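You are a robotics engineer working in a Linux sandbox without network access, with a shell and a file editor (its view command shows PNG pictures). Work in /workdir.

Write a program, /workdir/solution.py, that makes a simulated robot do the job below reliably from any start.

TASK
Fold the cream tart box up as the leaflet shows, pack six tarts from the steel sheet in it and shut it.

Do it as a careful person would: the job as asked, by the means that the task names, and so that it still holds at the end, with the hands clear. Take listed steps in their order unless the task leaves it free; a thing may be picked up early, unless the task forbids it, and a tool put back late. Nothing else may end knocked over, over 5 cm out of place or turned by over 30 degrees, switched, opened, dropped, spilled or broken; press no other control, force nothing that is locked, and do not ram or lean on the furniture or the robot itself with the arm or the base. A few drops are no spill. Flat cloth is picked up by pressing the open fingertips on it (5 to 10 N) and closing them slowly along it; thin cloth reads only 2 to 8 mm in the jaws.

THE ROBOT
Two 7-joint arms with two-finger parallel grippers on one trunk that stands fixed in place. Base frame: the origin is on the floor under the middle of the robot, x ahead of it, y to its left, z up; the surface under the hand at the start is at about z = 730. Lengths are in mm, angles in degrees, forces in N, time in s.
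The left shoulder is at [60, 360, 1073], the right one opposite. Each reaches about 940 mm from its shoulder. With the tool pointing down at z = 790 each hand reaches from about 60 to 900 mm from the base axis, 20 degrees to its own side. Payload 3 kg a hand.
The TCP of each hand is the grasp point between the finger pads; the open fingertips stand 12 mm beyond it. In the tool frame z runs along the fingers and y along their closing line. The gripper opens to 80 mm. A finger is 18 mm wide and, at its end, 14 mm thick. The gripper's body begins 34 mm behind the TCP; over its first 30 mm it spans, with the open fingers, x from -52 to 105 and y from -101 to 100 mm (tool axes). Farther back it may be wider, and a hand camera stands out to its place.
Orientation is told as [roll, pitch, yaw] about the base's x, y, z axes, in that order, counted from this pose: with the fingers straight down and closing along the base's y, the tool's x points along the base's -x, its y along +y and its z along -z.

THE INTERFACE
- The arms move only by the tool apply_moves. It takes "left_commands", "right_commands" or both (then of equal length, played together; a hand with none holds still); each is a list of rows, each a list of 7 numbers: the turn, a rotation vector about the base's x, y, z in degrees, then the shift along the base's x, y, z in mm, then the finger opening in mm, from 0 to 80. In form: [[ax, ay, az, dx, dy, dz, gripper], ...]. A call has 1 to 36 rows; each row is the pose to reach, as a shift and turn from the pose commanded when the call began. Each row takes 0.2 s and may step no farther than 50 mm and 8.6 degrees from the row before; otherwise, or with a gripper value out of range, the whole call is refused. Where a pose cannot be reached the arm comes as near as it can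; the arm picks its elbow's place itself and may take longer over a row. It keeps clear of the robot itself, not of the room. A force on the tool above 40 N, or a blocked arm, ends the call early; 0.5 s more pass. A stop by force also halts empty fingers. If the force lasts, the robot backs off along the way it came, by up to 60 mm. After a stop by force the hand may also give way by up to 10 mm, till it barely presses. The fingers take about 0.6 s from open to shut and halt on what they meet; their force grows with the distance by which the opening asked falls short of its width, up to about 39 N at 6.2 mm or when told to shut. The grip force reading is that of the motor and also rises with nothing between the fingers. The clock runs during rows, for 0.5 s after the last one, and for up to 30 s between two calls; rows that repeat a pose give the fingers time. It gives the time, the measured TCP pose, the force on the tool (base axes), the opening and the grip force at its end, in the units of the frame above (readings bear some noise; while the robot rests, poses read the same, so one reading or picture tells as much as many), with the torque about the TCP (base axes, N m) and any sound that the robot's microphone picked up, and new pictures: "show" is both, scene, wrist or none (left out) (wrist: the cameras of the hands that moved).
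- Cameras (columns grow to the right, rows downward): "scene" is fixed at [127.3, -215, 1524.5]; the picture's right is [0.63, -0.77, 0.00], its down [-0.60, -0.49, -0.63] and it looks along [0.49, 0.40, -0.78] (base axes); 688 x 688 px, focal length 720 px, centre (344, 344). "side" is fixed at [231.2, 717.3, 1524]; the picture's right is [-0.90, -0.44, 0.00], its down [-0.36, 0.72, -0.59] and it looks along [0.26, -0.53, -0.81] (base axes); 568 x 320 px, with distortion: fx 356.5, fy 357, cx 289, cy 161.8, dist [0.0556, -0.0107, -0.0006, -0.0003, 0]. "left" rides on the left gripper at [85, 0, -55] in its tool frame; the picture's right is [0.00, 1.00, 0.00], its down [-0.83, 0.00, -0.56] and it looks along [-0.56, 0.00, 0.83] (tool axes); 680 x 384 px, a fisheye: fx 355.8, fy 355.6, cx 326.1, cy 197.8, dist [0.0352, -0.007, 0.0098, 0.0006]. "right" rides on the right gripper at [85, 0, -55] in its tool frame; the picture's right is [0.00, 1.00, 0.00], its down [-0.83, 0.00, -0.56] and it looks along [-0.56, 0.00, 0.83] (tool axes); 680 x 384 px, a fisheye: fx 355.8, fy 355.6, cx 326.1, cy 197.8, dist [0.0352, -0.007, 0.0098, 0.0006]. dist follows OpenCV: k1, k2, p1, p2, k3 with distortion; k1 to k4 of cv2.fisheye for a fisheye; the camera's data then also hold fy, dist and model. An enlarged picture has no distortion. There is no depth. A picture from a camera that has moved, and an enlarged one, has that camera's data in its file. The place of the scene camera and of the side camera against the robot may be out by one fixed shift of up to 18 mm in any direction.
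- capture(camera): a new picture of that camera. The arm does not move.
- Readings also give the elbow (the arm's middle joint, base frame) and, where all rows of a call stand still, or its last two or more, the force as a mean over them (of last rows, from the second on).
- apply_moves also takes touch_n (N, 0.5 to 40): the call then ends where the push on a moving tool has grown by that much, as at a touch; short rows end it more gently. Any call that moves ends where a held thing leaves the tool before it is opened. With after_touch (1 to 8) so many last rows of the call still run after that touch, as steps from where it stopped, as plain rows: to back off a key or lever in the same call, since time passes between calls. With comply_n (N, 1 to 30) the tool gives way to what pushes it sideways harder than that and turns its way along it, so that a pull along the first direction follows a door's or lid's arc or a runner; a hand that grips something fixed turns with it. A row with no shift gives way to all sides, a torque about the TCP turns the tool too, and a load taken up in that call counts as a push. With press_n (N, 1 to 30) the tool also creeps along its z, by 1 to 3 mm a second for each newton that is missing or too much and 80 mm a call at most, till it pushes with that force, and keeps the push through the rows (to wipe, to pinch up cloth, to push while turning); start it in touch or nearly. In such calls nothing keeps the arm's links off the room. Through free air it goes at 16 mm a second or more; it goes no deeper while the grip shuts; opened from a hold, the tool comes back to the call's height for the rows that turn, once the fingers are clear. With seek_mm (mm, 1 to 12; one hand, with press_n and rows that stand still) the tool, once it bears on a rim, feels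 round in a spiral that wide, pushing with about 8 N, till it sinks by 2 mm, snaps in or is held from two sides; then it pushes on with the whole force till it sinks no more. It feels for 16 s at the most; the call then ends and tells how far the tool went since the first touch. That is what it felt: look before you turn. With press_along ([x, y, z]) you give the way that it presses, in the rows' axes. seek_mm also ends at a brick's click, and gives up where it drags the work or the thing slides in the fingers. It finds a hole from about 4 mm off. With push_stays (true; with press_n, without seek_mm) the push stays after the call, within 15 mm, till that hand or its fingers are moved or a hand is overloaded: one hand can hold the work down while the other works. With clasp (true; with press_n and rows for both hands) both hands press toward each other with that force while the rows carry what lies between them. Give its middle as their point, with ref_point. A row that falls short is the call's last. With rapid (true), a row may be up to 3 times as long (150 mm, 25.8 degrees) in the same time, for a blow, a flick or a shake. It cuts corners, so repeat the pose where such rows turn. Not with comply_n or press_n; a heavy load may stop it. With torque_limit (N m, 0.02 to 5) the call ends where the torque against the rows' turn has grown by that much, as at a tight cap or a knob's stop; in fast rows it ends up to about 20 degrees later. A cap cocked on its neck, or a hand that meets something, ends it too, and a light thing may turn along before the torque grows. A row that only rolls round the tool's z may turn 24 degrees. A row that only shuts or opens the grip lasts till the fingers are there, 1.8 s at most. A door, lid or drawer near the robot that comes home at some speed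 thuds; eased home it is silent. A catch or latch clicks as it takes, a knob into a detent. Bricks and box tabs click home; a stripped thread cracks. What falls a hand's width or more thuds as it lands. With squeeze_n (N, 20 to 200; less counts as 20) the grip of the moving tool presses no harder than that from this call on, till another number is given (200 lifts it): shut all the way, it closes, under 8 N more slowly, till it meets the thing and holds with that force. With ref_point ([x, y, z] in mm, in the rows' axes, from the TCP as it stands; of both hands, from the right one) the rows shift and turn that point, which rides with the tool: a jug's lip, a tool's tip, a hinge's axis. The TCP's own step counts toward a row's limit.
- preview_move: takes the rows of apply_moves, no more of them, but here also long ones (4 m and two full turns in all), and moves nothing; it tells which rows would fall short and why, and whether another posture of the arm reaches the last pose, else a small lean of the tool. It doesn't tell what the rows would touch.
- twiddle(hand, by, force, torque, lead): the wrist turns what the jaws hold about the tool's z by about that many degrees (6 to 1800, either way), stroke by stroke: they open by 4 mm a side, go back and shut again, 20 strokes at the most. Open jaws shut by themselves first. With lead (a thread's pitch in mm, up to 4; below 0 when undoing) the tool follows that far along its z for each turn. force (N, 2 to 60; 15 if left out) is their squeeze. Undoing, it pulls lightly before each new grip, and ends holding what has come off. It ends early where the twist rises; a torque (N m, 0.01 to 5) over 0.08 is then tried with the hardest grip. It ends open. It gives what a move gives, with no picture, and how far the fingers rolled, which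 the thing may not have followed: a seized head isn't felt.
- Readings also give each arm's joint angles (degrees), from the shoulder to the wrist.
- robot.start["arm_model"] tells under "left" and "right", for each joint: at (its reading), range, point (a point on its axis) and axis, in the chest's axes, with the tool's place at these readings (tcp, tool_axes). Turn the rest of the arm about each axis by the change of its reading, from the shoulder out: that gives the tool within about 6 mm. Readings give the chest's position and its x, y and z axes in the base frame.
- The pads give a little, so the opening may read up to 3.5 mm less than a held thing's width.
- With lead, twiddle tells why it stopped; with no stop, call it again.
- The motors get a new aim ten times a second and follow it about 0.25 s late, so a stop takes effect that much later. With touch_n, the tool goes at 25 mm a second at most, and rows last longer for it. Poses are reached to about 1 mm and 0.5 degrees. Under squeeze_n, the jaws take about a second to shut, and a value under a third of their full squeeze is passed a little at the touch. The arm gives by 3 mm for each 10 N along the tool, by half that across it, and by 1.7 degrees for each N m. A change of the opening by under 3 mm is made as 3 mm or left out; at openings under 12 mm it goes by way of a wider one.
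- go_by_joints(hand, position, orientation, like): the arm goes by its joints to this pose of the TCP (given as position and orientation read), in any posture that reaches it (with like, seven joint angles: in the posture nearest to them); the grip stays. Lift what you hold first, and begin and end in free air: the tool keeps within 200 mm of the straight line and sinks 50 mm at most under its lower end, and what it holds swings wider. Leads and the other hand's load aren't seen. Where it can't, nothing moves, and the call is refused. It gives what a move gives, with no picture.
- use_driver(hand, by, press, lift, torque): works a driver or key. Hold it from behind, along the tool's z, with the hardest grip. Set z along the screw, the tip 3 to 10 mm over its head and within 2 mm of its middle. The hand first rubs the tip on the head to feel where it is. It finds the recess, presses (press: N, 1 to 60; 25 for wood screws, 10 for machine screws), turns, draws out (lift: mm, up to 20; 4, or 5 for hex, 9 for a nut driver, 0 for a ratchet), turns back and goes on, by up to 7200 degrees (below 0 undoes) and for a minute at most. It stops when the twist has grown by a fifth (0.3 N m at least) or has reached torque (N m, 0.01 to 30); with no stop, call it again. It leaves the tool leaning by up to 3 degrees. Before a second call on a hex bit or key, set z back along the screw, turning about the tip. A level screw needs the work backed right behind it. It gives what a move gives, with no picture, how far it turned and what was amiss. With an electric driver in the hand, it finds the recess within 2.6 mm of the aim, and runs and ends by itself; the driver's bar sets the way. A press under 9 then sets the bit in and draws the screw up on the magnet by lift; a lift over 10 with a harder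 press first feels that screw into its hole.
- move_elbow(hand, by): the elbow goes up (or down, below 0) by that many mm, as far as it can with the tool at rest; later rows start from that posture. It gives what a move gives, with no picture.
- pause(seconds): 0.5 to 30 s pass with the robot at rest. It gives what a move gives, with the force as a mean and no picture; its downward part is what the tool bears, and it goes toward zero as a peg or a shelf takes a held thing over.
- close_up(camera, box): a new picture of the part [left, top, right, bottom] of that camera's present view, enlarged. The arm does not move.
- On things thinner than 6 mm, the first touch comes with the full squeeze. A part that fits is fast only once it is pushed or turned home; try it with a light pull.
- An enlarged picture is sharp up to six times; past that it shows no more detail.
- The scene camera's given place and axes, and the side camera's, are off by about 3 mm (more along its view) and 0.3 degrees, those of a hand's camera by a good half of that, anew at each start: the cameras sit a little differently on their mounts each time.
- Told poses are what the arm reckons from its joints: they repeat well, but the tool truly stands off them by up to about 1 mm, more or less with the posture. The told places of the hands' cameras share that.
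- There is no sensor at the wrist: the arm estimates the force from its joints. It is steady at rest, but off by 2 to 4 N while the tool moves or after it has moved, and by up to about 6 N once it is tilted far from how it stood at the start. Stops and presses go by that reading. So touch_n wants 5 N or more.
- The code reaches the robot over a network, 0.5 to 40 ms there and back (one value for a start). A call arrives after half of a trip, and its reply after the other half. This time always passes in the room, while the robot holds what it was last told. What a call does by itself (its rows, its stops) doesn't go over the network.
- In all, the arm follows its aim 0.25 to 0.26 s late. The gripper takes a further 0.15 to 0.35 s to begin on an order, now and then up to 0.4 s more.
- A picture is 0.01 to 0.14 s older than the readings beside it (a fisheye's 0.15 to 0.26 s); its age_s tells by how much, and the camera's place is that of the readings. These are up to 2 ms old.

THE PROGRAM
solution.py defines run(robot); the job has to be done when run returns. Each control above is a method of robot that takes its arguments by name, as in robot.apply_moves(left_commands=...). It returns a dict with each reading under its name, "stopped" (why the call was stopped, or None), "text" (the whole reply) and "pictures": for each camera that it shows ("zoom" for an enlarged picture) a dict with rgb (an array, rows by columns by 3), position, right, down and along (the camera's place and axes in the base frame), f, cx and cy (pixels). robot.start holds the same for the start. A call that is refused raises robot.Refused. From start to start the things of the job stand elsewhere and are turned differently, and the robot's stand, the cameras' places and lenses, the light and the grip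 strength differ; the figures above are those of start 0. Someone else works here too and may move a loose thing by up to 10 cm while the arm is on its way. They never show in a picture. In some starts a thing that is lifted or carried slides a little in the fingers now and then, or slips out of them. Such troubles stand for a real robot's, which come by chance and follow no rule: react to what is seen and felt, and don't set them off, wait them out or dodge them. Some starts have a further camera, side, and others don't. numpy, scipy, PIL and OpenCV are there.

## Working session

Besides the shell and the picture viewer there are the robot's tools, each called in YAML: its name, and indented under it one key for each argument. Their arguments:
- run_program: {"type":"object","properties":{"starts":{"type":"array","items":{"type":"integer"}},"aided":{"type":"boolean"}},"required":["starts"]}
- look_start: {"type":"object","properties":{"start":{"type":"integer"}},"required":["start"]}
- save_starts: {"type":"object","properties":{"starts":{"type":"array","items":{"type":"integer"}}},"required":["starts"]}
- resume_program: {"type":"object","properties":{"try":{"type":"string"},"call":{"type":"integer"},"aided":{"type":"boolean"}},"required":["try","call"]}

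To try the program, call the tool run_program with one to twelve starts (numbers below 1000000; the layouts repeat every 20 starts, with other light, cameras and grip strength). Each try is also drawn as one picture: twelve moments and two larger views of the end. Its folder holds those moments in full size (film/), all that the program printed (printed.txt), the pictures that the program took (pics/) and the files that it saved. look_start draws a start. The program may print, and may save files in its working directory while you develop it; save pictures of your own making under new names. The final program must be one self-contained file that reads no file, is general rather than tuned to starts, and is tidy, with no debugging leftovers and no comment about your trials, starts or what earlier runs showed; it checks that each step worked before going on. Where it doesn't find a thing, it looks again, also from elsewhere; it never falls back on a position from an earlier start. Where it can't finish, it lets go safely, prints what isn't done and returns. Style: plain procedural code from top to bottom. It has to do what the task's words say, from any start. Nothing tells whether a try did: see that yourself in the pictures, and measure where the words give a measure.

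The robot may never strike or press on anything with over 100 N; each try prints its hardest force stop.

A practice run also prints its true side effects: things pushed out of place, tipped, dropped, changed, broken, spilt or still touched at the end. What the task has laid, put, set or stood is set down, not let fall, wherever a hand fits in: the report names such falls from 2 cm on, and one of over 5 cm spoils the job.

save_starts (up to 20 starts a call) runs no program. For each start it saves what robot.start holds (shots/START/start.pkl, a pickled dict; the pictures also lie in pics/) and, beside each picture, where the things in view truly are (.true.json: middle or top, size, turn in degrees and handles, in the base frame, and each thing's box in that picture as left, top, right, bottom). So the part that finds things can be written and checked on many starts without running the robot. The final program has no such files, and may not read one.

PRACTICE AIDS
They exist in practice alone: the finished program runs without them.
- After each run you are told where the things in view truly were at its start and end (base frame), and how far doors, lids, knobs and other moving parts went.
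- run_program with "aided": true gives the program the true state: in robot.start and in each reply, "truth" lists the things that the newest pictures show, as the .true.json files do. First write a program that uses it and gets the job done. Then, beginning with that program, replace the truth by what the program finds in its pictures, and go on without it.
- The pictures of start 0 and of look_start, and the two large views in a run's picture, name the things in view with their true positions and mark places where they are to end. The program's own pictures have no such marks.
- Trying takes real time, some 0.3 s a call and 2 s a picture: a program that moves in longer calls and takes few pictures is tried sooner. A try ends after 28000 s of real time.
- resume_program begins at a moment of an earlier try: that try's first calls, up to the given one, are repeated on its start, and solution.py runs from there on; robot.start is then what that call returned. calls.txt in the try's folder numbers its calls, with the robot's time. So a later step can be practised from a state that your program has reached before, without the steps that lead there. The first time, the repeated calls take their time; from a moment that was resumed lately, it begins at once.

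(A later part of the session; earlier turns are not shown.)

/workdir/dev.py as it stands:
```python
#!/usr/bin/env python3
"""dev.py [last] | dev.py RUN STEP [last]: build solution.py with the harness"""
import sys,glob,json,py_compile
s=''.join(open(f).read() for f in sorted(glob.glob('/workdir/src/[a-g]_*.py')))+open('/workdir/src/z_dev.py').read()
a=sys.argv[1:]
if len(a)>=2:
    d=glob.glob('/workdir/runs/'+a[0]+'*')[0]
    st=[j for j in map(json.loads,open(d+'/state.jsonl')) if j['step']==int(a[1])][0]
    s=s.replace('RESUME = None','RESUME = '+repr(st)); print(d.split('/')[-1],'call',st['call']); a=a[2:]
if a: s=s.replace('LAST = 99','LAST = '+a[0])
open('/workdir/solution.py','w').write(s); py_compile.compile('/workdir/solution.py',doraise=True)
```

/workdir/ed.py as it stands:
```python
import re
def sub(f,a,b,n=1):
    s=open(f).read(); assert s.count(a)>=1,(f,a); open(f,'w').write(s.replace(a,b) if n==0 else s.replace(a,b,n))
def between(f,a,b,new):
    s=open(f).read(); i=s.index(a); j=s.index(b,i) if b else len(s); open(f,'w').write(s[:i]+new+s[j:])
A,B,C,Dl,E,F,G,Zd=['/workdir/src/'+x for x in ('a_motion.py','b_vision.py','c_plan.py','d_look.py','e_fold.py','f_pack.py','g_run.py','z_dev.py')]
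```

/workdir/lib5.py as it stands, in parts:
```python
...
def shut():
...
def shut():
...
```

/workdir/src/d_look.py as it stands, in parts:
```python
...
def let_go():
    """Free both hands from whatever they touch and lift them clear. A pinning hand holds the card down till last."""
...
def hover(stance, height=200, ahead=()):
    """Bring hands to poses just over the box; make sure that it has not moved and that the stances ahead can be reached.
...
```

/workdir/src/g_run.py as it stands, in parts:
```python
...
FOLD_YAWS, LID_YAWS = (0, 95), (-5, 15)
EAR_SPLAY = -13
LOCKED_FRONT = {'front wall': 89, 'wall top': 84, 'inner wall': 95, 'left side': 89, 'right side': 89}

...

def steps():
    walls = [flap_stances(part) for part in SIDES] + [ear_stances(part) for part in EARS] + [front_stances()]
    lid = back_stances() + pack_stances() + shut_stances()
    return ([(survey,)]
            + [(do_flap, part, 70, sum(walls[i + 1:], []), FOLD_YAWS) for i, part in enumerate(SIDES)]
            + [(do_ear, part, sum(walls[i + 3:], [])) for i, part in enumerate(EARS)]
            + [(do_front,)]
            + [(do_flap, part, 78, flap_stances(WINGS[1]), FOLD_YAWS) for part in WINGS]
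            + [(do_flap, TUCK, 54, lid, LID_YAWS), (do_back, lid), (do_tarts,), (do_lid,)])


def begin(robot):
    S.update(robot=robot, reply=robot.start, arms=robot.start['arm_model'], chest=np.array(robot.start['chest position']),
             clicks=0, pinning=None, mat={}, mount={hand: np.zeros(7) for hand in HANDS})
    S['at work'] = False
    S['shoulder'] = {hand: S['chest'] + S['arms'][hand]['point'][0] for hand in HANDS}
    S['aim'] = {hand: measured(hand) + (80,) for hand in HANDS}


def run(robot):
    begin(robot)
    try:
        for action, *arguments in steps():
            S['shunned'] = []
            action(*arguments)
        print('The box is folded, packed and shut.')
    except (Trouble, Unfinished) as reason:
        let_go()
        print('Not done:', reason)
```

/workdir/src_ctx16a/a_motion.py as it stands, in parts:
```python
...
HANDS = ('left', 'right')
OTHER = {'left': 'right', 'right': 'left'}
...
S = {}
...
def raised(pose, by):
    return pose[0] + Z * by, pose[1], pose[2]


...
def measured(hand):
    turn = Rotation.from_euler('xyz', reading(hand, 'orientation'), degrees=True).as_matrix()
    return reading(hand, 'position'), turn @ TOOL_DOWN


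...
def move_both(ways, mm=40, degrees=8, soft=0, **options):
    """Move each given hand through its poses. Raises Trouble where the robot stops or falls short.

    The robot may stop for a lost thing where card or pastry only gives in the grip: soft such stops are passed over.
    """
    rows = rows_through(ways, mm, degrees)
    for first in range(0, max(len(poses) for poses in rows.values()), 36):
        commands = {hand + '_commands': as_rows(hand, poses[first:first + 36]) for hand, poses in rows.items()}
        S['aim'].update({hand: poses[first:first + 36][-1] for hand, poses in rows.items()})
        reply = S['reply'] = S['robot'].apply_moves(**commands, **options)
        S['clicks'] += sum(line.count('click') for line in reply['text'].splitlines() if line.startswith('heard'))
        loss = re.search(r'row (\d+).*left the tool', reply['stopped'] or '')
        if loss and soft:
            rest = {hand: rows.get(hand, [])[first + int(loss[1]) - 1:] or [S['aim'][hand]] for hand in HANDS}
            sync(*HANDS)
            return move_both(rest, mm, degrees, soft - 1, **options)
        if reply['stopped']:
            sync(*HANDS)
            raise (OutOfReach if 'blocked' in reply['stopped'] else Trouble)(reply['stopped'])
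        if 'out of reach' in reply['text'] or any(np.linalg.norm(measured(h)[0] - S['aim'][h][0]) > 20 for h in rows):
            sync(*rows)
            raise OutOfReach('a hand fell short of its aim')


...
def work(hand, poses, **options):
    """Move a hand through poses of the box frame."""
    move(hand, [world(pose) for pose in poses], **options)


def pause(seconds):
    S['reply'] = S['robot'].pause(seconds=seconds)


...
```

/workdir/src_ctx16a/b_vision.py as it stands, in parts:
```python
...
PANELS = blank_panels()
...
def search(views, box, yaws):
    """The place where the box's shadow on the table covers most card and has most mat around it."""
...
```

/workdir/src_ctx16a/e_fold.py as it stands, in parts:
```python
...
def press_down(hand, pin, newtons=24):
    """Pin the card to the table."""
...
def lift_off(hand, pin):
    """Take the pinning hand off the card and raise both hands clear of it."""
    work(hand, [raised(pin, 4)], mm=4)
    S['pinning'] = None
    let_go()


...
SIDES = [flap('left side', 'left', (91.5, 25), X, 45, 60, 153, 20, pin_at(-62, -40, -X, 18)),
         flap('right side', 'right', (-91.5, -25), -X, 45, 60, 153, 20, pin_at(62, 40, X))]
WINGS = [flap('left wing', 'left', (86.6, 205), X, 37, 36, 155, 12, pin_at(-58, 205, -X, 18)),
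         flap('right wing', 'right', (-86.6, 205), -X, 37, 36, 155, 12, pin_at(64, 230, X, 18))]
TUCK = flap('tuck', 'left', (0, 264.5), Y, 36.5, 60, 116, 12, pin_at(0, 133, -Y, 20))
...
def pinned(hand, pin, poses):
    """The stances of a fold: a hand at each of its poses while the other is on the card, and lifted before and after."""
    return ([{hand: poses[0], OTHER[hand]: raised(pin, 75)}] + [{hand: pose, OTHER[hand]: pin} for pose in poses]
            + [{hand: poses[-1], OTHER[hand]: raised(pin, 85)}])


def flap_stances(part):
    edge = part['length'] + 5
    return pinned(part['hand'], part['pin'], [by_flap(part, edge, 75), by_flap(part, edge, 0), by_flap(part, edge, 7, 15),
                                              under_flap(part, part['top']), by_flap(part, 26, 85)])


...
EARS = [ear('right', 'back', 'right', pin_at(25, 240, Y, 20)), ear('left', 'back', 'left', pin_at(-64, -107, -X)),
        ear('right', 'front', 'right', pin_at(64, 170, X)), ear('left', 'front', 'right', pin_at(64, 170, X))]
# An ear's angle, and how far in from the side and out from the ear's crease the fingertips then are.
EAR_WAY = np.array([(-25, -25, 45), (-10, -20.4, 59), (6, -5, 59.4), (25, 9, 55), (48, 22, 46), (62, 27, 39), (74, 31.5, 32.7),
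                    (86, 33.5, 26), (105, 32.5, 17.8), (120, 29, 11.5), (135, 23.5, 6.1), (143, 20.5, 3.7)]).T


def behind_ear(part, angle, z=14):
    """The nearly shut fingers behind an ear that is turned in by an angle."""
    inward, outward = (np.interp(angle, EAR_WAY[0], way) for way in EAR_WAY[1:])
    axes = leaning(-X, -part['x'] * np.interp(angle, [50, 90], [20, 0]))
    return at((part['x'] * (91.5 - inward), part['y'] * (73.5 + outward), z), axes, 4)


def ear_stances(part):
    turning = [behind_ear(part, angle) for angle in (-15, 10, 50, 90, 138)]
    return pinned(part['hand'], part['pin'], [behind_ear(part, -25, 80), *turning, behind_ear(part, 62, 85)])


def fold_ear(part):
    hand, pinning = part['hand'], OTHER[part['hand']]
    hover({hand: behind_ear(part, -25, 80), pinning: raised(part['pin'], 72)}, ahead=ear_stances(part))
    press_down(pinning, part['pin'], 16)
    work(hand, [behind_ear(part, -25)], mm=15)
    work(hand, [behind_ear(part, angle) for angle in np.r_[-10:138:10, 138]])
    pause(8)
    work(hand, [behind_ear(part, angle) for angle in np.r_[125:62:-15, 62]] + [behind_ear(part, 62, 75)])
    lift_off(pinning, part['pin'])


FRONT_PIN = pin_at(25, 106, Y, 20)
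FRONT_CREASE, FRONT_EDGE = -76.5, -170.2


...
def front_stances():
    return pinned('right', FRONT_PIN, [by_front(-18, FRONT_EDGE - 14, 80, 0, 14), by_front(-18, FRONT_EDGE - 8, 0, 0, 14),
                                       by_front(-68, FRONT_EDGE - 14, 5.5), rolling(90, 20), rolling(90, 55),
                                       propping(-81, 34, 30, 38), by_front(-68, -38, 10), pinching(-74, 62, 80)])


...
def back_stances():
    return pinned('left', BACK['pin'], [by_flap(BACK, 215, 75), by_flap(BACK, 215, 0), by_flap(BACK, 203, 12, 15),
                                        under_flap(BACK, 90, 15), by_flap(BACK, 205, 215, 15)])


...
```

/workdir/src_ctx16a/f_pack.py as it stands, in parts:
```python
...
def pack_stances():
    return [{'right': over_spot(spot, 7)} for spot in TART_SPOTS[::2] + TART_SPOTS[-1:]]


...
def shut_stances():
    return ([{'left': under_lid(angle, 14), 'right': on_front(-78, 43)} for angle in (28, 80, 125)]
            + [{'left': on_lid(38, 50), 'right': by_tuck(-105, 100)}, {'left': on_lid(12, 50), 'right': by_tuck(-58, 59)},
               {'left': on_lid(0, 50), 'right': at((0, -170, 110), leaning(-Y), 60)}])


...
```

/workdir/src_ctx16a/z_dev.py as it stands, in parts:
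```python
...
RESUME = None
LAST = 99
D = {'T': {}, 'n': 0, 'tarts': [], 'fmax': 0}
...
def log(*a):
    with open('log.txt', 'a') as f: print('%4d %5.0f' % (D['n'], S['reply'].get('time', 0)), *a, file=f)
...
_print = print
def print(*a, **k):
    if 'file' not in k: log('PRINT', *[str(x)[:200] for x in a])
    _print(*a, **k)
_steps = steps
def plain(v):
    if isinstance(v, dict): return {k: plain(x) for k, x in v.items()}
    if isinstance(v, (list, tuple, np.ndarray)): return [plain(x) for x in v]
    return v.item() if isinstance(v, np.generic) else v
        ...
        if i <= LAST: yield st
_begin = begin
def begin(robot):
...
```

```bash
cd /workdir; cat > e.py <<'E'
from ed import *
sub(E,"""EAR_WAY = np.array([(-25, -25, 45), (-10, -20.4, 59), (6, -5, 59.4), (25, 9, 55), (48, 22, 46), (62, 27, 39), (74, 31.5, 32.7),
                    (86, 33.5, 26), (105, 32.5, 17.8), (120, 29, 11.5), (135, 23.5, 6.1), (143, 20.5, 3.7)]).T
""","""EAR_WAY = np.array([(-60, -60, 45), (-25, -25, 45), (-10, -20.4, 59), (6, -5, 59.4), (25, 9, 55), (48, 22, 46), (62, 27, 39),
                    (74, 31.5, 32.7), (86, 33.5, 26), (105, 32.5, 17.8), (120, 29, 11.5), (135, 23.5, 6.1), (143, 20.5, 3.7)]).T
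EAR_SPLAY = -13
""")
sub(G,"EAR_SPLAY = -13\n","")
between(E,'def ear_stances','FRONT_PIN =','''def ear_stances(part):
    turning = [behind_ear(part, angle) for angle in (-15, 10, 50, 90, 138)]
    return pinned(part['hand'], part['pin'], [behind_ear(part, EAR_SPLAY - 20, 80), *turning, behind_ear(part, 62, 85)])


def fold_ear(part):
    """Come down outside an ear, however far it is splayed and its side leans out, and sweep it well round."""
    hand, pinning, box = part['hand'], OTHER[part['hand']], S['box']
    outside = min(box[part['name']], EAR_SPLAY) - 20 - 0.8 * max(0, 87 - box[PANELS[part['name']][0]])
    hover({hand: behind_ear(part, outside, 80), pinning: raised(part['pin'], 72)}, ahead=ear_stances(part))
    press_down(pinning, part['pin'], 16)
    work(hand, [behind_ear(part, outside)], mm=15)
    work(hand, [behind_ear(part, angle) for angle in np.r_[-25, -10:138:10, 138]], mm=15)
    pause(8)
    work(hand, [behind_ear(part, angle) for angle in np.r_[125:62:-15, 62]] + [behind_ear(part, 62, 75)])
    lift_off(pinning, part['pin'])


''')
sub(A,"""    The robot may stop for a lost thing where card or pastry only gives in the grip: soft such stops are passed over.
""","""    The robot may stop for a lost thing where card or pastry only gives in the grip, or for a jolt at the hand that
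    holds still. As many such stops as soft tells are passed over.
""")
sub(A,"""        loss = re.search(r'row (\\d+).*left the tool', reply['stopped'] or '')
        if loss and soft:
            rest = {hand: rows.get(hand, [])[first + int(loss[1]) - 1:] or [S['aim'][hand]] for hand in HANDS}
""","""        stop = re.search(r'row (\\d+)(?: \\((\\w+) hand)?', reply['stopped'] or '')
        if stop and soft and ('left the tool' in reply['stopped'] or stop[2] in set(HANDS) - set(ways)):
            rest = {hand: rows.get(hand, [])[first + int(stop[1]) - 1:] or [S['aim'][hand]] for hand in HANDS}
""")
E
PYTHONPATH=. python3 e.py; grep -h 'left the tool' runs/121*/log.txt | cut -c12-140 | sed 's/row [0-9]*/row N/' | sort | uniq -c; ./dev.py 121_start149 5 6
```

```text
     50    !! stopped in row N (right hand): the held thing left the tool; the commanded pose is now the measured one []
121_start149 call 130
```

resume_program:
  try: "121_start149"
  call: 130
  aided: true

```text
start 149: the program ran to its end; ended at 398 s after 65 calls; force stops 0; side effects: none; picture: runs/122_start149/film.png
truly, at the start (base frame, mm): cream tart box middle [487.0, 224.0, 731.0], turned 27.0 degrees; tart middle [436.0, -110.0, 744.0], turned -34.0 degrees; cream tart box inside top [486.0, 225.0, 733.0], turned 27.0 degrees; tart middle [363.0, -117.0, 744.0], turned 16.0 degrees; tart middle [508.0, -103.0, 744.0], turned -84.0 degrees; tart middle [356.0, -43.0, 744.0], turned 41.0 degrees; tart middle [429.0, -36.0, 744.0], turned -9.0 degrees; tart middle [501.0, -29.0, 744.0], turned -59.0 degrees; basket middle [505.0, -325.0, 748.0], turned -90.0 degrees; cream tart box front wall middle [532.0, 135.0, 731.0], turned to -0.0 degrees (shut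 90.0, open 0.0); cream tart box back wall middle [442.0, 312.0, 731.0], turned to -0.0 degrees (shut 90.0, open 0.0); cream tart box left side middle [385.0, 172.0, 731.0], turned to 0.0 degrees (shut 90.0, open 0.0); cream tart box right side middle [589.0, 275.0, 731.0], turned to 0.0 degrees (shut 90.0, open 0.0); cream tart box wall top middle [544.0, 112.0, 731.0], turned to -0.0 degrees (shut 90.0, open 0.0); cream tart box inner wall middle [555.0, 89.0, 731.0], turned to 0.0 degrees (shut 90.0, open 0.0); cream tart box left front ear middle [432.0, 81.0, 731.0], turned to -0.0 degrees (shut 90.0, open 0.0)
truly, at the end (base frame, mm): cream tart box middle [385.0, 285.0, 732.0], turned 8.0 degrees; tart middle [436.0, -110.0, 744.0], turned -34.0 degrees; cream tart box inside top [385.0, 287.0, 733.0], turned 8.0 degrees; tart middle [363.0, -117.0, 744.0], turned 16.0 degrees; tart middle [508.0, -103.0, 744.0], turned -84.0 degrees; tart middle [356.0, -43.0, 744.0], turned 41.0 degrees; tart middle [429.0, -36.0, 744.0], turned -9.0 degrees; tart middle [501.0, -29.0, 744.0], turned -59.0 degrees; cream tart box left front ear middle [333.0, 200.0, 754.0], turned to 83.6 degrees (shut 90.0, open 0.0); cream tart box right front ear middle [459.0, 220.0, 755.0], turned to 86.5 degrees (shut 90.0, open 0.0); cream tart box left side middle [294.0, 272.0, 754.0], turned to 89.5 degrees (shut 90.0, open 0.0); cream tart box lid middle [357.0, 476.0, 731.0], turned to 0.1 degrees (shut 90.0, open 0.0); cream tart box front wall middle [399.0, 187.0, 731.0], turned to 0.0 degrees (shut 90.0, open 0.0); cream tart box right back ear middle [441.0, 368.0, 755.0], turned to 87.1 degrees (shut 90.0, open 0.0); cream tart box wall top middle [402.0, 161.0, 732.0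], turned to 0.3 degrees (shut 90.0, open 0.0); cream tart box inner wall middle [406.0, 136.0, 732.0], turned to 0.1 degrees (shut 90.0, open 0.0)
truly, parts that move: cream tart box front wall turns from 90 (shut) to 0 (open) degrees: -0 at the start, -0 to 0.1 on the way, 0 at the end; cream tart box back wall turns from 90 (shut) to 0 (open) degrees: -0 at the start, -0.1 to 3.7 on the way, -0.1 at the end; cream tart box left side turns from 90 (shut) to 0 (open) degrees: 0 at the start, -0.1 to 149 on the way, 89.5 at the end; cream tart box right side turns from 90 (shut) to 0 (open) degrees: 0 at the start, 0 to 145 on the way, 85.9 at the end; cream tart box wall top turns from 90 (shut) to 0 (open) degrees: -0 at the start, -0.1 to 0.3 on the way, 0.3 at the end; cream tart box inner wall turns from 90 (shut) to 0 (open) degrees: 0 at the start, 0 to 0.1 on the way, 0.1 at the end; cream tart box left front ear turns from 90 (shut) to 0 (open) degrees: -0 at the start, -38.9 to 143.8 on the way, 83.6 at the end; cream tart box right lid wing turns from 90 (shut) to 0 (open) degrees: 0 at the start, 0 to 0.4 on the way, 0.4 at the end
The box is folded, packed and shut.
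```

```bash
cd /workdir; cat > e.py <<'E'
from ed import *
between(G,'def steps():',None,'''def steps():
    """The leaflet's steps in their order: each one's title, function and arguments."""
    walls = [flap_stances(part) for part in SIDES] + [ear_stances(part) for part in EARS] + [front_stances()]
    lid = back_stances() + pack_stances() + shut_stances()
    return ([('finding the blank and the tarts', survey)]
            + [(part['name'], do_flap, part, 70, sum(walls[i + 1:], []), FOLD_YAWS) for i, part in enumerate(SIDES)]
            + [(part['name'], do_ear, part, sum(walls[i + 3:], [])) for i, part in enumerate(EARS)]
            + [('front wall', do_front)]
            + [(part['name'], do_flap, part, 78, flap_stances(WINGS[1]), FOLD_YAWS) for part in WINGS]
            + [('tuck', do_flap, TUCK, 54, lid, LID_YAWS), ('back wall', do_back, lid),
               ('packing the tarts', do_tarts), ('shutting the lid', do_lid)])


def begin(robot):
    S.update(robot=robot, reply=robot.start, arms=robot.start['arm_model'], chest=np.array(robot.start['chest position']),
             clicks=0, pinning=None, mat={}, mount={hand: np.zeros(7) for hand in HANDS})
    S['at work'] = False
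    S['shoulder'] = {hand: S['chest'] + S['arms'][hand]['point'][0] for hand in HANDS}
    S['aim'] = {hand: measured(hand) + (80,) for hand in HANDS}


def run(robot):
    begin(robot)
    todo = steps()
    try:
        while todo:
            _, action, *arguments = todo[0]
            S['shunned'] = []
            action(*arguments)
            todo.pop(0)
        print('The box is folded, packed and shut.')
    except (Trouble, Unfinished, robot.Refused) as reason:
        let_go()
        print('Stopped:', reason)
        print('Not done:', ', '.join(title for title, *_ in todo))
''')
between(Zd,'def steps():','_begin = begin','''def steps():
    def noted(i, title, action):
        def f(*a):
            log('STEP', i, title)
            with open('state.jsonl', 'a') as o: _print(json.dumps({'step': i, 'call': D['n'], 'S': plain({k: v for k, v in S.items() if k not in ('robot', 'reply', 'aim', 'views')})}), file=o)
            if i <= LAST: action(*a)
        return f
    return [(st[0], noted(i, st[0], st[1]), *st[2:]) for i, st in enumerate(_steps()) if not ((RESUME and i < RESUME['step']) or i > LAST + 1)]
''')
sub(A,"S = {}\n","# All that is known so far: the robot, its last reply, the hands' aims, the box, the cameras' mounts and the surroundings.\nS = {}\n")
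E
PYTHONPATH=. python3 e.py; ./dev.py; cat t6.py; export OMP_NUM_THREADS=1; time python3 t6.py 2>&1 | cut -c1-250 | tail -24
```

```text
from off import *
import pickle, multiprocessing as mp
L=pickle.load(open('L20.pkl','rb'))
def job(s):
    reset(); S.update(L[s]); S['shunned']=[]; out=['%d (%.0f %.0f %.0f)'%(s,*box_place())]; t=time.time(); tm=0
    J=[]
    for st in steps()[1:]:
        f=st[0].__name__
        if f=='do_flap': J.append((st[1]['name'],flap_stances(st[1]),st[3],st[4],{st[1]['name']:st[2]+12}))
        if f=='do_ear': J.append((st[1]['name'],ear_stances(st[1]),st[2],FOLD_YAWS,{st[1]['name']:82}))
        if f=='do_front': J.append(('front',front_stances(),[],FOLD_YAWS,LOCKED_FRONT))
        if f=='do_back': J.append(('back',back_stances(),st[1],LID_YAWS,{'back wall':35}))
        if f=='do_tarts': J.append(('pack',pack_stances(),shut_stances(),LID_YAWS,{}))
        if f=='do_lid': J.append(('shut',shut_stances(),[],LID_YAWS,{}))
    for name,st,later,yaws,upd in J:
        if name=='shut': S['sheet top']=10
        nm=''.join(w[0] for w in name.split()) if ' ' in name else name; t=time.time()
        room=step_margin(st,yaws,[box_place()])[0]; txt=''
        if room<5:
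            goal,best=best_place(st,later,yaws)
            if room<best-5:
                line=np.linspace(box_place(),goal,6); up=[h for h in HANDS if S['box'].get(h+' side',0)>36]
                if up: h=max(up,key=lambda h:stance_margin({h:on_side(h)},line,0).min()); g={h:on_side(h)}
                else: g=max(SLIDE_GRIPS,key=lambda g:min(work_margin([g],line).min(),15))
                path=plan_path(goal,[g]); pm=work_margin([g],path)
                S['box']={**S['box'],**dict(zip(PLACE,goal))}; txt='>(%.0f %.0f %.0f)'%tuple(goal)+('' if pm.min()>3 else ' path %.0f/%.0f'%(pm[0],pm.min()))
        tm=max(tm,time.time()-t)
        m=tilted_margins(st,[box_place()])[:,0]
        if txt or m.max()<10 or m.argmax(): out.append('%s%s %.0f%s'%(nm,txt,m.max(),'t'*m.argmax()))
        S['box']={**S['box'],**upd}
    return ' | '.join(out)+'  %.0fs'%tm
with mp.Pool(2) as pool: print('\n'.join(pool.map(job,[int(a) for a in sys.argv[1:]] or list(L))))
Traceback (most recent call last):
  File "/workdir/t6.py", line 8, in job
    f=st[0].__name__
      ^^^^^^^^^^^^^^
AttributeError: 'str' object has no attribute '__name__'. Did you mean: '__ne__'?
"""

The above exception was the direct cause of the following exception:

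Traceback (most recent call last):
  File "/workdir/t6.py", line 32, in <module>
    with mp.Pool(2) as pool: print('\n'.join(pool.map(job,[int(a) for a in sys.argv[1:]] or list(L))))
                                             ~~~~~~~~^^^^^^^^^^^^^^^^^^^^^^^^^^^^^^^^^^^^^^^^^^^^^^^
AttributeError: 'str' object has no attribute '__name__'. Did you mean: '__ne__'?
real	0m0.686s
user	0m0.430s
sys	0m0.142s
```

```bash
cd /workdir; sed -i 's/for st in steps()\[1:\]:/for st in [x[1:] for x in steps()[1:]]:/' t6.py; export OMP_NUM_THREADS=1; time python3 t6.py 2>&1 | cut -c1-270 | tail -24
```

```text
40 (539 283 -22) | ls>(466 308 1) 20 | rs>(514 356 76) 20 | rbe>(478 281 30) 17 | lfe>(442 278 -2) 15 | lw>(643 329 90) 15 | tuck>(538 185 15) 20  2s
41 (489 307 43) | ls>(468 308 42) path -0/-0 20 | rs 11t | rfe>(468 317 39) 20 | lfe>(396 287 7) 19 | lw>(558 299 81) 20 | tuck>(489 218 15) 20  1s
42 (467 256 -10) | ls>(398 281 14) 20 | rs>(443 281 25) 11t | rbe>(473 281 25) 16 | lfe>(350 317 10) 15 | lw>(464 233 24) 20 | rw>(533 293 66) 20 | tuck>(437 245 15) 20  2s
43 (471 221 -12) | ls>(398 269 13) 20 | rs>(443 269 25) 11t | rbe>(476 275 29) 17 | lfe>(371 290 11) 20 | lw>(527 212 24) 20 | pack>(512 197 15) 20  2s
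44 (412 183 8) | ls>(375 281 15) 20 | rs>(462 185 10) 8t | rfe>(474 221 23) 20 | lfe>(438 212 12) 20 | lw>(456 215 25) 20 | rw>(507 191 15) 20  2s
45 (412 173 -2) | ls>(410 407 28) 19 | rs>(422 347 32) 7t | rbe>(434 242 -4) 13 | lbe>(380 272 17) 20 | rfe>(401 299 23) 20 | lfe>(380 269 11) 20 | lw>(458 233 23) 18 | rw>(512 407 82) path 21/-3 18 | tuck>(431 248 15) 20  1s
46 (494 250 2) | ls>(480 242 6) 20 | rs>(483 221 57) 20 | rbe>(453 251 5) 14 | rfe 6 | lfe 9 | lw>(570 161 20) 20 | pack 10  2s
47 (440 117 17) | ls>(453 206 14) 20 | rs>(471 191 53) 20 | rbe>(456 218 11) 13 | rfe 6 | lfe 6 | lw>(519 191 19) 20  3s
48 (452 267 6) | ls>(389 266 19) 20 | rs>(449 266 27) 11t | rbe>(470 266 23) 16 | lfe>(377 299 8) 17 | lw>(506 197 20) 20 | rw 8 | pack>(473 221 15) 20  2s
49 (487 224 27) | ls>(461 230 36) path 3/3 20 | rs 11t | rbe>(476 275 29) 17 | lfe>(398 284 7) 20 | lw>(521 209 23) 20 | pack 5  2s
50 (468 238 32) | ls>(428 230 32) 20 | rs 11t | rbe>(446 257 3) 13 | lbe>(380 263 17) 20 | rfe>(416 275 25) 20 | lfe>(392 272 9) 20 | lw>(521 200 21) 20 | pack>(446 245 15) 20  2s
51 (600 180 7) | ls>(537 221 31) 20 | rs 11t | rfe 8 | lfe>(462 221 5) 20 | lw>(570 161 20) 20 | pack 10  3s
52 (513 264 -26) | ls>(438 236 13) 20 | rs>(492 302 68) 20 | rbe>(498 221 1) 12 | lbe 11t | rfe 7 | lfe 7 | front 7 | lw>(522 194 19) 20  2s
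53 (539 153 35) | ls>(464 197 13) 20 | rs 10t | rfe 5 | lfe 6 | front 9 | lw>(518 188 19) 20  3s
54 (546 259 -30) | ls>(544 263 0) 20 | rs>(538 251 62) 20 | rbe>(463 248 5) 13 | lbe 6 | rfe 8 | lfe>(451 263 1) 19 | lw>(670 233 79) 20 | tuck>(478 212 4) 20  2s
55 (402 232 -4) | ls>(380 308 16) 20 | rs>(428 308 32) 11t | rbe>(443 242 2) 14 | lbe 11t | rfe>(458 266 18) 20 | lfe>(410 254 10) 20 | lw>(464 233 24) 20 | rw>(527 383 71) 20 | tuck>(458 236 15) 20  2s
56 (481 104 11) | ls>(486 176 14) 20 | rs>(492 146 48) 20 | rbe>(465 179 18) 16 | rfe>(501 203 20) 20 | lfe>(477 197 6) 20 | lw>(570 161 20) 20 | pack 10  3s
57 (511 64 25) | rs>(512 128 48) 20 | rbe>(464 191 15) 15 | rfe>(494 209 21) 20 | lfe>(470 188 9) 20 | lw>(518 188 19) 20  2s
58 (543 277 12) | ls>(477 281 33) path 3/3 20 | rs>(495 281 76) 20 | rbe>(453 233 8) 14 | rfe 6 | lfe 10 | lw>(597 383 88) 20 | tuck>(468 227 12) 20  2s
59 (542 247 26) | ls 8 | rs>(525 212 57) 20 | rbe>(456 218 11) 13 | rfe 6 | lfe 6 | lw>(663 197 81) 20 | tuck>(465 158 2) 20  2s
real	1m19.924s
user	2m25.520s
sys	0m4.404s
```

```bash
cd /workdir; ./dev.py; cp -r src src_ctx16b
```

```text
(no output)
```

run_program:
  starts: [163,164,165,168,171,172,173,177,169,162,161,160]
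  aided: true

```text
start 163: the program ran to its end; ended at 1140 s after 653 calls; force stops 0; side effects: none; picture: runs/123_start163/film.png
truly, at the start (base frame, mm): cream tart box middle [471.0, 222.0, 731.0], turned -12.0 degrees; tart middle [473.0, -105.0, 744.0], turned -87.0 degrees; cream tart box inside top [472.0, 224.0, 733.0], turned -12.0 degrees; tart middle [327.0, -112.0, 744.0], turned 13.0 degrees; tart middle [400.0, -108.0, 744.0], turned -37.0 degrees; tart middle [323.0, -38.0, 744.0], turned 38.0 degrees; tart middle [396.0, -35.0, 744.0], turned -12.0 degrees; tart middle [469.0, -31.0, 744.0], turned -62.0 degrees; cream tart box right side middle [583.0, 199.0, 731.0], turned to 0.0 degrees (shut 90.0, open 0.0); cream tart box right back ear middle [603.0, 295.0, 731.0], turned to 0.0 degrees (shut 90.0, open 0.0); leaflet middle [774.0, 265.0, 863.0], turned -81.0 degrees; cream tart box right front ear middle [562.0, 99.0, 731.0], turned to -0.0 degrees (shut 90.0, open 0.0); cream tart box back wall middle [492.0, 319.0, 731.0], turned to -0.0 degrees (shut 90.0, open 0.0); cream tart box front wall middle [451.0, 125.0, 731.0], turned to -0.0 degrees (shut 90.0, open 0.0); cream tart box wall top middle [446.0, 99.0, 731.0], turned to -0.0 degrees (shut 90.0, open 0.0); cream tart box right lid wing middle [613.0, 393.0, 731.0], turned to 0.0 degrees (shut 90.0, open 0.0)
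truly, at the end (base frame, mm): cream tart box middle [515.0, 195.0, 731.0], turned 15.0 degrees; tart middle [463.0, 210.0, 743.0], turned -61.0 degrees; cream tart box inside top [514.0, 197.0, 733.0], turned 15.0 degrees; tart middle [507.0, 223.0, 743.0], turned -11.0 degrees; tart middle [552.0, 235.0, 743.0], turned 38.0 degrees; tart middle [475.0, 163.0, 743.0], turned -88.0 degrees; tart middle [520.0, 175.0, 743.0], turned -36.0 degrees; tart middle [565.0, 187.0, 743.0], turned 10.0 degrees; cream tart box wall top middle [534.0, 124.0, 777.0], turned to 86.1 degrees (shut 90.0, open 0.0); cream tart box lid middle [513.0, 202.0, 776.0], turned to 93.0 degrees (shut 90.0, open 0.0); cream tart box lid flap middle [532.0, 132.0, 758.0], turned to 86.5 degrees (shut 90.0, open 0.0); cream tart box inner wall middle [533.0, 128.0, 755.0], turned to 93.0 degrees (shut 90.0, open 0.0); cream tart box left front ear middle [473.0, 108.0, 754.0], turned to 89.6 degrees (shut 90.0, open 0.0); cream tart box front wall middle [535.0, 121.0, 754.0], turned to 89.4 degrees (shut 90.0, open 0.0); cream tart box left lid wing middle [429.0, 177.0, 759.0], turned to 89.1 degrees (shut 90.0, open 0.0); cream tart box left side middle [426.0, 171.0, 754.0], turned to 90.2 degrees (shut 90.0, open 0.0)
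truly, parts that move: cream tart box right side turns from 90 (shut) to 0 (open) degrees: 0 at the start, 0 to 145.6 on the way, 89.4 at the end; cream tart box right back ear turns from 90 (shut) to 0 (open) degrees: 0 at the start, -26.6 to 149.8 on the way, 89.3 at the end; cream tart box right front ear turns from 90 (shut) to 0 (open) degrees: -0 at the start, -26.6 to 143.9 on the way, 89.6 at the end; cream tart box back wall turns from 90 (shut) to 0 (open) degrees: -0 at the start, -0.2 to 90.6 on the way, 87.2 at the end; cream tart box front wall turns from 90 (shut) to 0 (open) degrees: -0 at the start, -0 to 90.6 on the way, 89.4 at the end; cream tart box wall top turns from 90 (shut) to 0 (open) degrees: -0 at the start, -0.1 to 97.5 on the way, 86.1 at the end; cream tart box right lid wing turns from 90 (shut) to 0 (open) degrees: 0 at the start, 0 to 152.1 on the way, 90.7 at the end; cream tart box lid turns from 90 (shut) to 0 (open) degrees: 0 at the start, 0 to 93 on the way, 93 at the end
Trouble: the tart has slipped
The box is folded, packed and shut.

start 164: the program ran to its end; ended at 1184 s after 656 calls; force stops 0; side effects: none; picture: runs/123_start164/film.png
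truly, at the start (base frame, mm): cream tart box middle [412.0, 183.0, 731.0], turned 9.0 degrees; tart middle [608.0, -202.0, 744.0], turned -103.0 degrees; cream tart box inside top [412.0, 185.0, 733.0], turned 9.0 degrees; tart middle [482.0, -97.0, 744.0], turned 22.0 degrees; tart middle [554.0, -113.0, 744.0], turned -28.0 degrees; tart middle [625.0, -130.0, 744.0], turned -78.0 degrees; tart middle [466.0, -169.0, 744.0], turned -3.0 degrees; tart middle [537.0, -185.0, 744.0], turned -53.0 degrees; cream tart box right side middle [525.0, 200.0, 731.0], turned to 0.0 degrees (shut 90.0, open 0.0); cream tart box right back ear middle [510.0, 298.0, 731.0], turned to 0.0 degrees (shut 90.0, open 0.0); cream tart box right front ear middle [540.0, 99.0, 731.0], turned to -0.0 degrees (shut 90.0, open 0.0); cream tart box back wall middle [398.0, 281.0, 731.0], turned to -0.0 degrees (shut 90.0, open 0.0); cream tart box front wall middle [427.0, 85.0, 731.0], turned to -0.0 degrees (shut 90.0, open 0.0); cream tart box wall top middle [431.0, 59.0, 731.0], turned to -0.0 degrees (shut 90.0, open 0.0); basket middle [505.0, -375.0, 748.0], turned -90.0 degrees; cream tart box inner wall middle [435.0, 34.0, 731.0], turned to 0.0 degrees (shut 90.0, open 0.0)
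truly, at the end (base frame, mm): cream tart box middle [497.0, 194.0, 731.0], turned 16.0 degrees; tart middle [444.0, 210.0, 743.0], turned 22.0 degrees; cream tart box inside top [497.0, 196.0, 733.0], turned 16.0 degrees; tart middle [489.0, 221.0, 743.0], turned -77.0 degrees; tart middle [534.0, 234.0, 743.0], turned 25.0 degrees; tart middle [457.0, 162.0, 743.0], turned -3.0 degrees; tart middle [503.0, 174.0, 743.0], turned -52.0 degrees; tart middle [547.0, 188.0, 743.0], turned -102.0 degrees; cream tart box wall top middle [517.0, 124.0, 777.0], turned to 86.8 degrees (shut 90.0, open 0.0); cream tart box lid middle [496.0, 201.0, 777.0], turned to 92.7 degrees (shut 90.0, open 0.0); cream tart box lid flap middle [515.0, 132.0, 759.0], turned to 86.8 degrees (shut 90.0, open 0.0); cream tart box inner wall middle [516.0, 127.0, 755.0], turned to 92.2 degrees (shut 90.0, open 0.0); cream tart box left front ear middle [457.0, 107.0, 754.0], turned to 89.6 degrees (shut 90.0, open 0.0); cream tart box front wall middle [518.0, 120.0, 754.0], turned to 89.4 degrees (shut 90.0, open 0.0); cream tart box left lid wing middle [412.0, 175.0, 760.0], turned to 87.7 degrees (shut 90.0, open 0.0); cream tart box left side middle [409.0, 170.0, 754.0], turned to 89.9 degrees (shut 90.0, open 0.0)
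truly, parts that move: cream tart box right side turns from 90 (shut) to 0 (open) degrees: 0 at the start, 0 to 146.4 on the way, 89.6 at the end; cream tart box right back ear turns from 90 (shut) to 0 (open) degrees: 0 at the start, -27.9 to 150.4 on the way, 89.3 at the end; cream tart box right front ear turns from 90 (shut) to 0 (open) degrees: -0 at the start, -27.9 to 135 on the way, 89.6 at the end; cream tart box back wall turns from 90 (shut) to 0 (open) degrees: -0 at the start, -0.1 to 90.6 on the way, 87.2 at the end; cream tart box front wall turns from 90 (shut) to 0 (open) degrees: -0 at the start, -0 to 90.6 on the way, 89.4 at the end; cream tart box wall top turns from 90 (shut) to 0 (open) degrees: -0 at the start, -0 to 97.4 on the way, 86.8 at the end; cream tart box inner wall turns from 90 (shut) to 0 (open) degrees: 0 at the start, -0.1 to 109.4 on the way, 92.2 at the end; cream tart box right lid wing turns from 90 (shut) to 0 (open) degrees: 0 at the start, 0 to 155.7 on the way, 92.8 at the end
Trouble: another tart lies in the way of the fingers
The box is folded, packed and shut.

start 165: the program ran to its end; ended at 1355 s after 747 calls; force stops 3, the hardest at 40 N; side effects: none; picture: runs/123_start165/film.png
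truly, at the start (base frame, mm): cream tart box middle [411.0, 174.0, 731.0], turned -2.0 degrees; tart middle [553.0, -94.0, 744.0], turned -74.0 degrees; cream tart box inside top [412.0, 176.0, 733.0], turned -2.0 degrees; tart middle [409.0, -72.0, 744.0], turned 26.0 degrees; tart middle [397.0, -145.0, 744.0], turned 1.0 degrees; tart middle [470.0, -156.0, 744.0], turned -49.0 degrees; tart middle [481.0, -83.0, 744.0], turned -24.0 degrees; tart middle [542.0, -167.0, 744.0], turned -99.0 degrees; leaflet middle [703.0, 292.0, 863.0], turned -96.0 degrees; cream tart box right back ear middle [528.0, 270.0, 731.0], turned to 0.0 degrees (shut 90.0, open 0.0); cream tart box right side middle [526.0, 171.0, 731.0], turned to 0.0 degrees (shut 90.0, open 0.0); cream tart box right lid wing middle [521.0, 367.0, 731.0], turned to 0.0 degrees (shut 90.0, open 0.0); cream tart box back wall middle [414.0, 274.0, 731.0], turned to -0.0 degrees (shut 90.0, open 0.0); cream tart box right front ear middle [522.0, 69.0, 731.0], turned to -0.0 degrees (shut 90.0, open 0.0); basket middle [455.0, -375.0, 748.0], turned -90.0 degrees; cream tart box lid middle [417.0, 368.0, 731.0], turned to 0.0 degrees (shut 90.0, open 0.0)
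truly, at the end (base frame, mm): cream tart box middle [451.0, 237.0, 731.0], turned 14.0 degrees; tart middle [398.0, 253.0, 743.0], turned 25.0 degrees; cream tart box inside top [450.0, 239.0, 733.0], turned 14.0 degrees; tart middle [442.0, 265.0, 743.0], turned -75.0 degrees; tart middle [488.0, 275.0, 743.0], turned 1.0 degrees; tart middle [409.0, 204.0, 743.0], turned 0.0 degrees; tart middle [454.0, 216.0, 743.0], turned -51.0 degrees; tart middle [500.0, 228.0, 743.0], turned -100.0 degrees; cream tart box wall top middle [468.0, 166.0, 777.0], turned to 84.7 degrees (shut 90.0, open 0.0); cream tart box lid middle [449.0, 244.0, 776.0], turned to 93.3 degrees (shut 90.0, open 0.0); cream tart box lid flap middle [466.0, 174.0, 757.0], turned to 86.2 degrees (shut 90.0, open 0.0); cream tart box inner wall middle [467.0, 170.0, 755.0], turned to 94.4 degrees (shut 90.0, open 0.0); cream tart box left front ear middle [407.0, 151.0, 754.0], turned to 89.6 degrees (shut 90.0, open 0.0); cream tart box front wall middle [469.0, 163.0, 754.0], turned to 89.4 degrees (shut 90.0, open 0.0); cream tart box left lid wing middle [365.0, 221.0, 759.0], turned to 90.6 degrees (shut 90.0, open 0.0); cream tart box left side middle [362.0, 216.0, 754.0], turned to 89.8 degrees (shut 90.0, open 0.0)
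truly, parts that move: cream tart box right back ear turns from 90 (shut) to 0 (open) degrees: 0 at the start, -27.9 to 144.7 on the way, 89.3 at the end; cream tart box right side turns from 90 (shut) to 0 (open) degrees: 0 at the start, 0 to 146.6 on the way, 89.4 at the end; cream tart box right lid wing turns from 90 (shut) to 0 (open) degrees: 0 at the start, 0 to 154.7 on the way, 92.2 at the end; cream tart box back wall turns from 90 (shut) to 0 (open) degrees: -0 at the start, -0.3 to 90.6 on the way, 87.2 at the end; cream tart box right front ear turns from 90 (shut) to 0 (open) degrees: -0 at the start, -27.9 to 145.5 on the way, 89.6 at the end; cream tart box lid turns from 90 (shut) to 0 (open) degrees: 0 at the start, 0 to 93.3 on the way, 93.3 at the end; cream tart box lid flap turns from 90 (shut) to 0 (open) degrees: 0 at the start, 0 to 117.8 on the way, 86.2 at the end; cream tart box left lid wing turns from 90 (shut) to 0 (open) degrees: 0 at the start, -0.1 to 152 on the way, 90.6 at the end
Trouble: stopped in row 18 (right hand): the force on the tool passed its limit at 40 N (the readings are from after the stop); the commanded pose is now the measured one
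Trouble: stopped in row 12 (left hand): the force on the tool passed its limit at 40 N (the readings are from after the stop); the commanded pose is now the measured one
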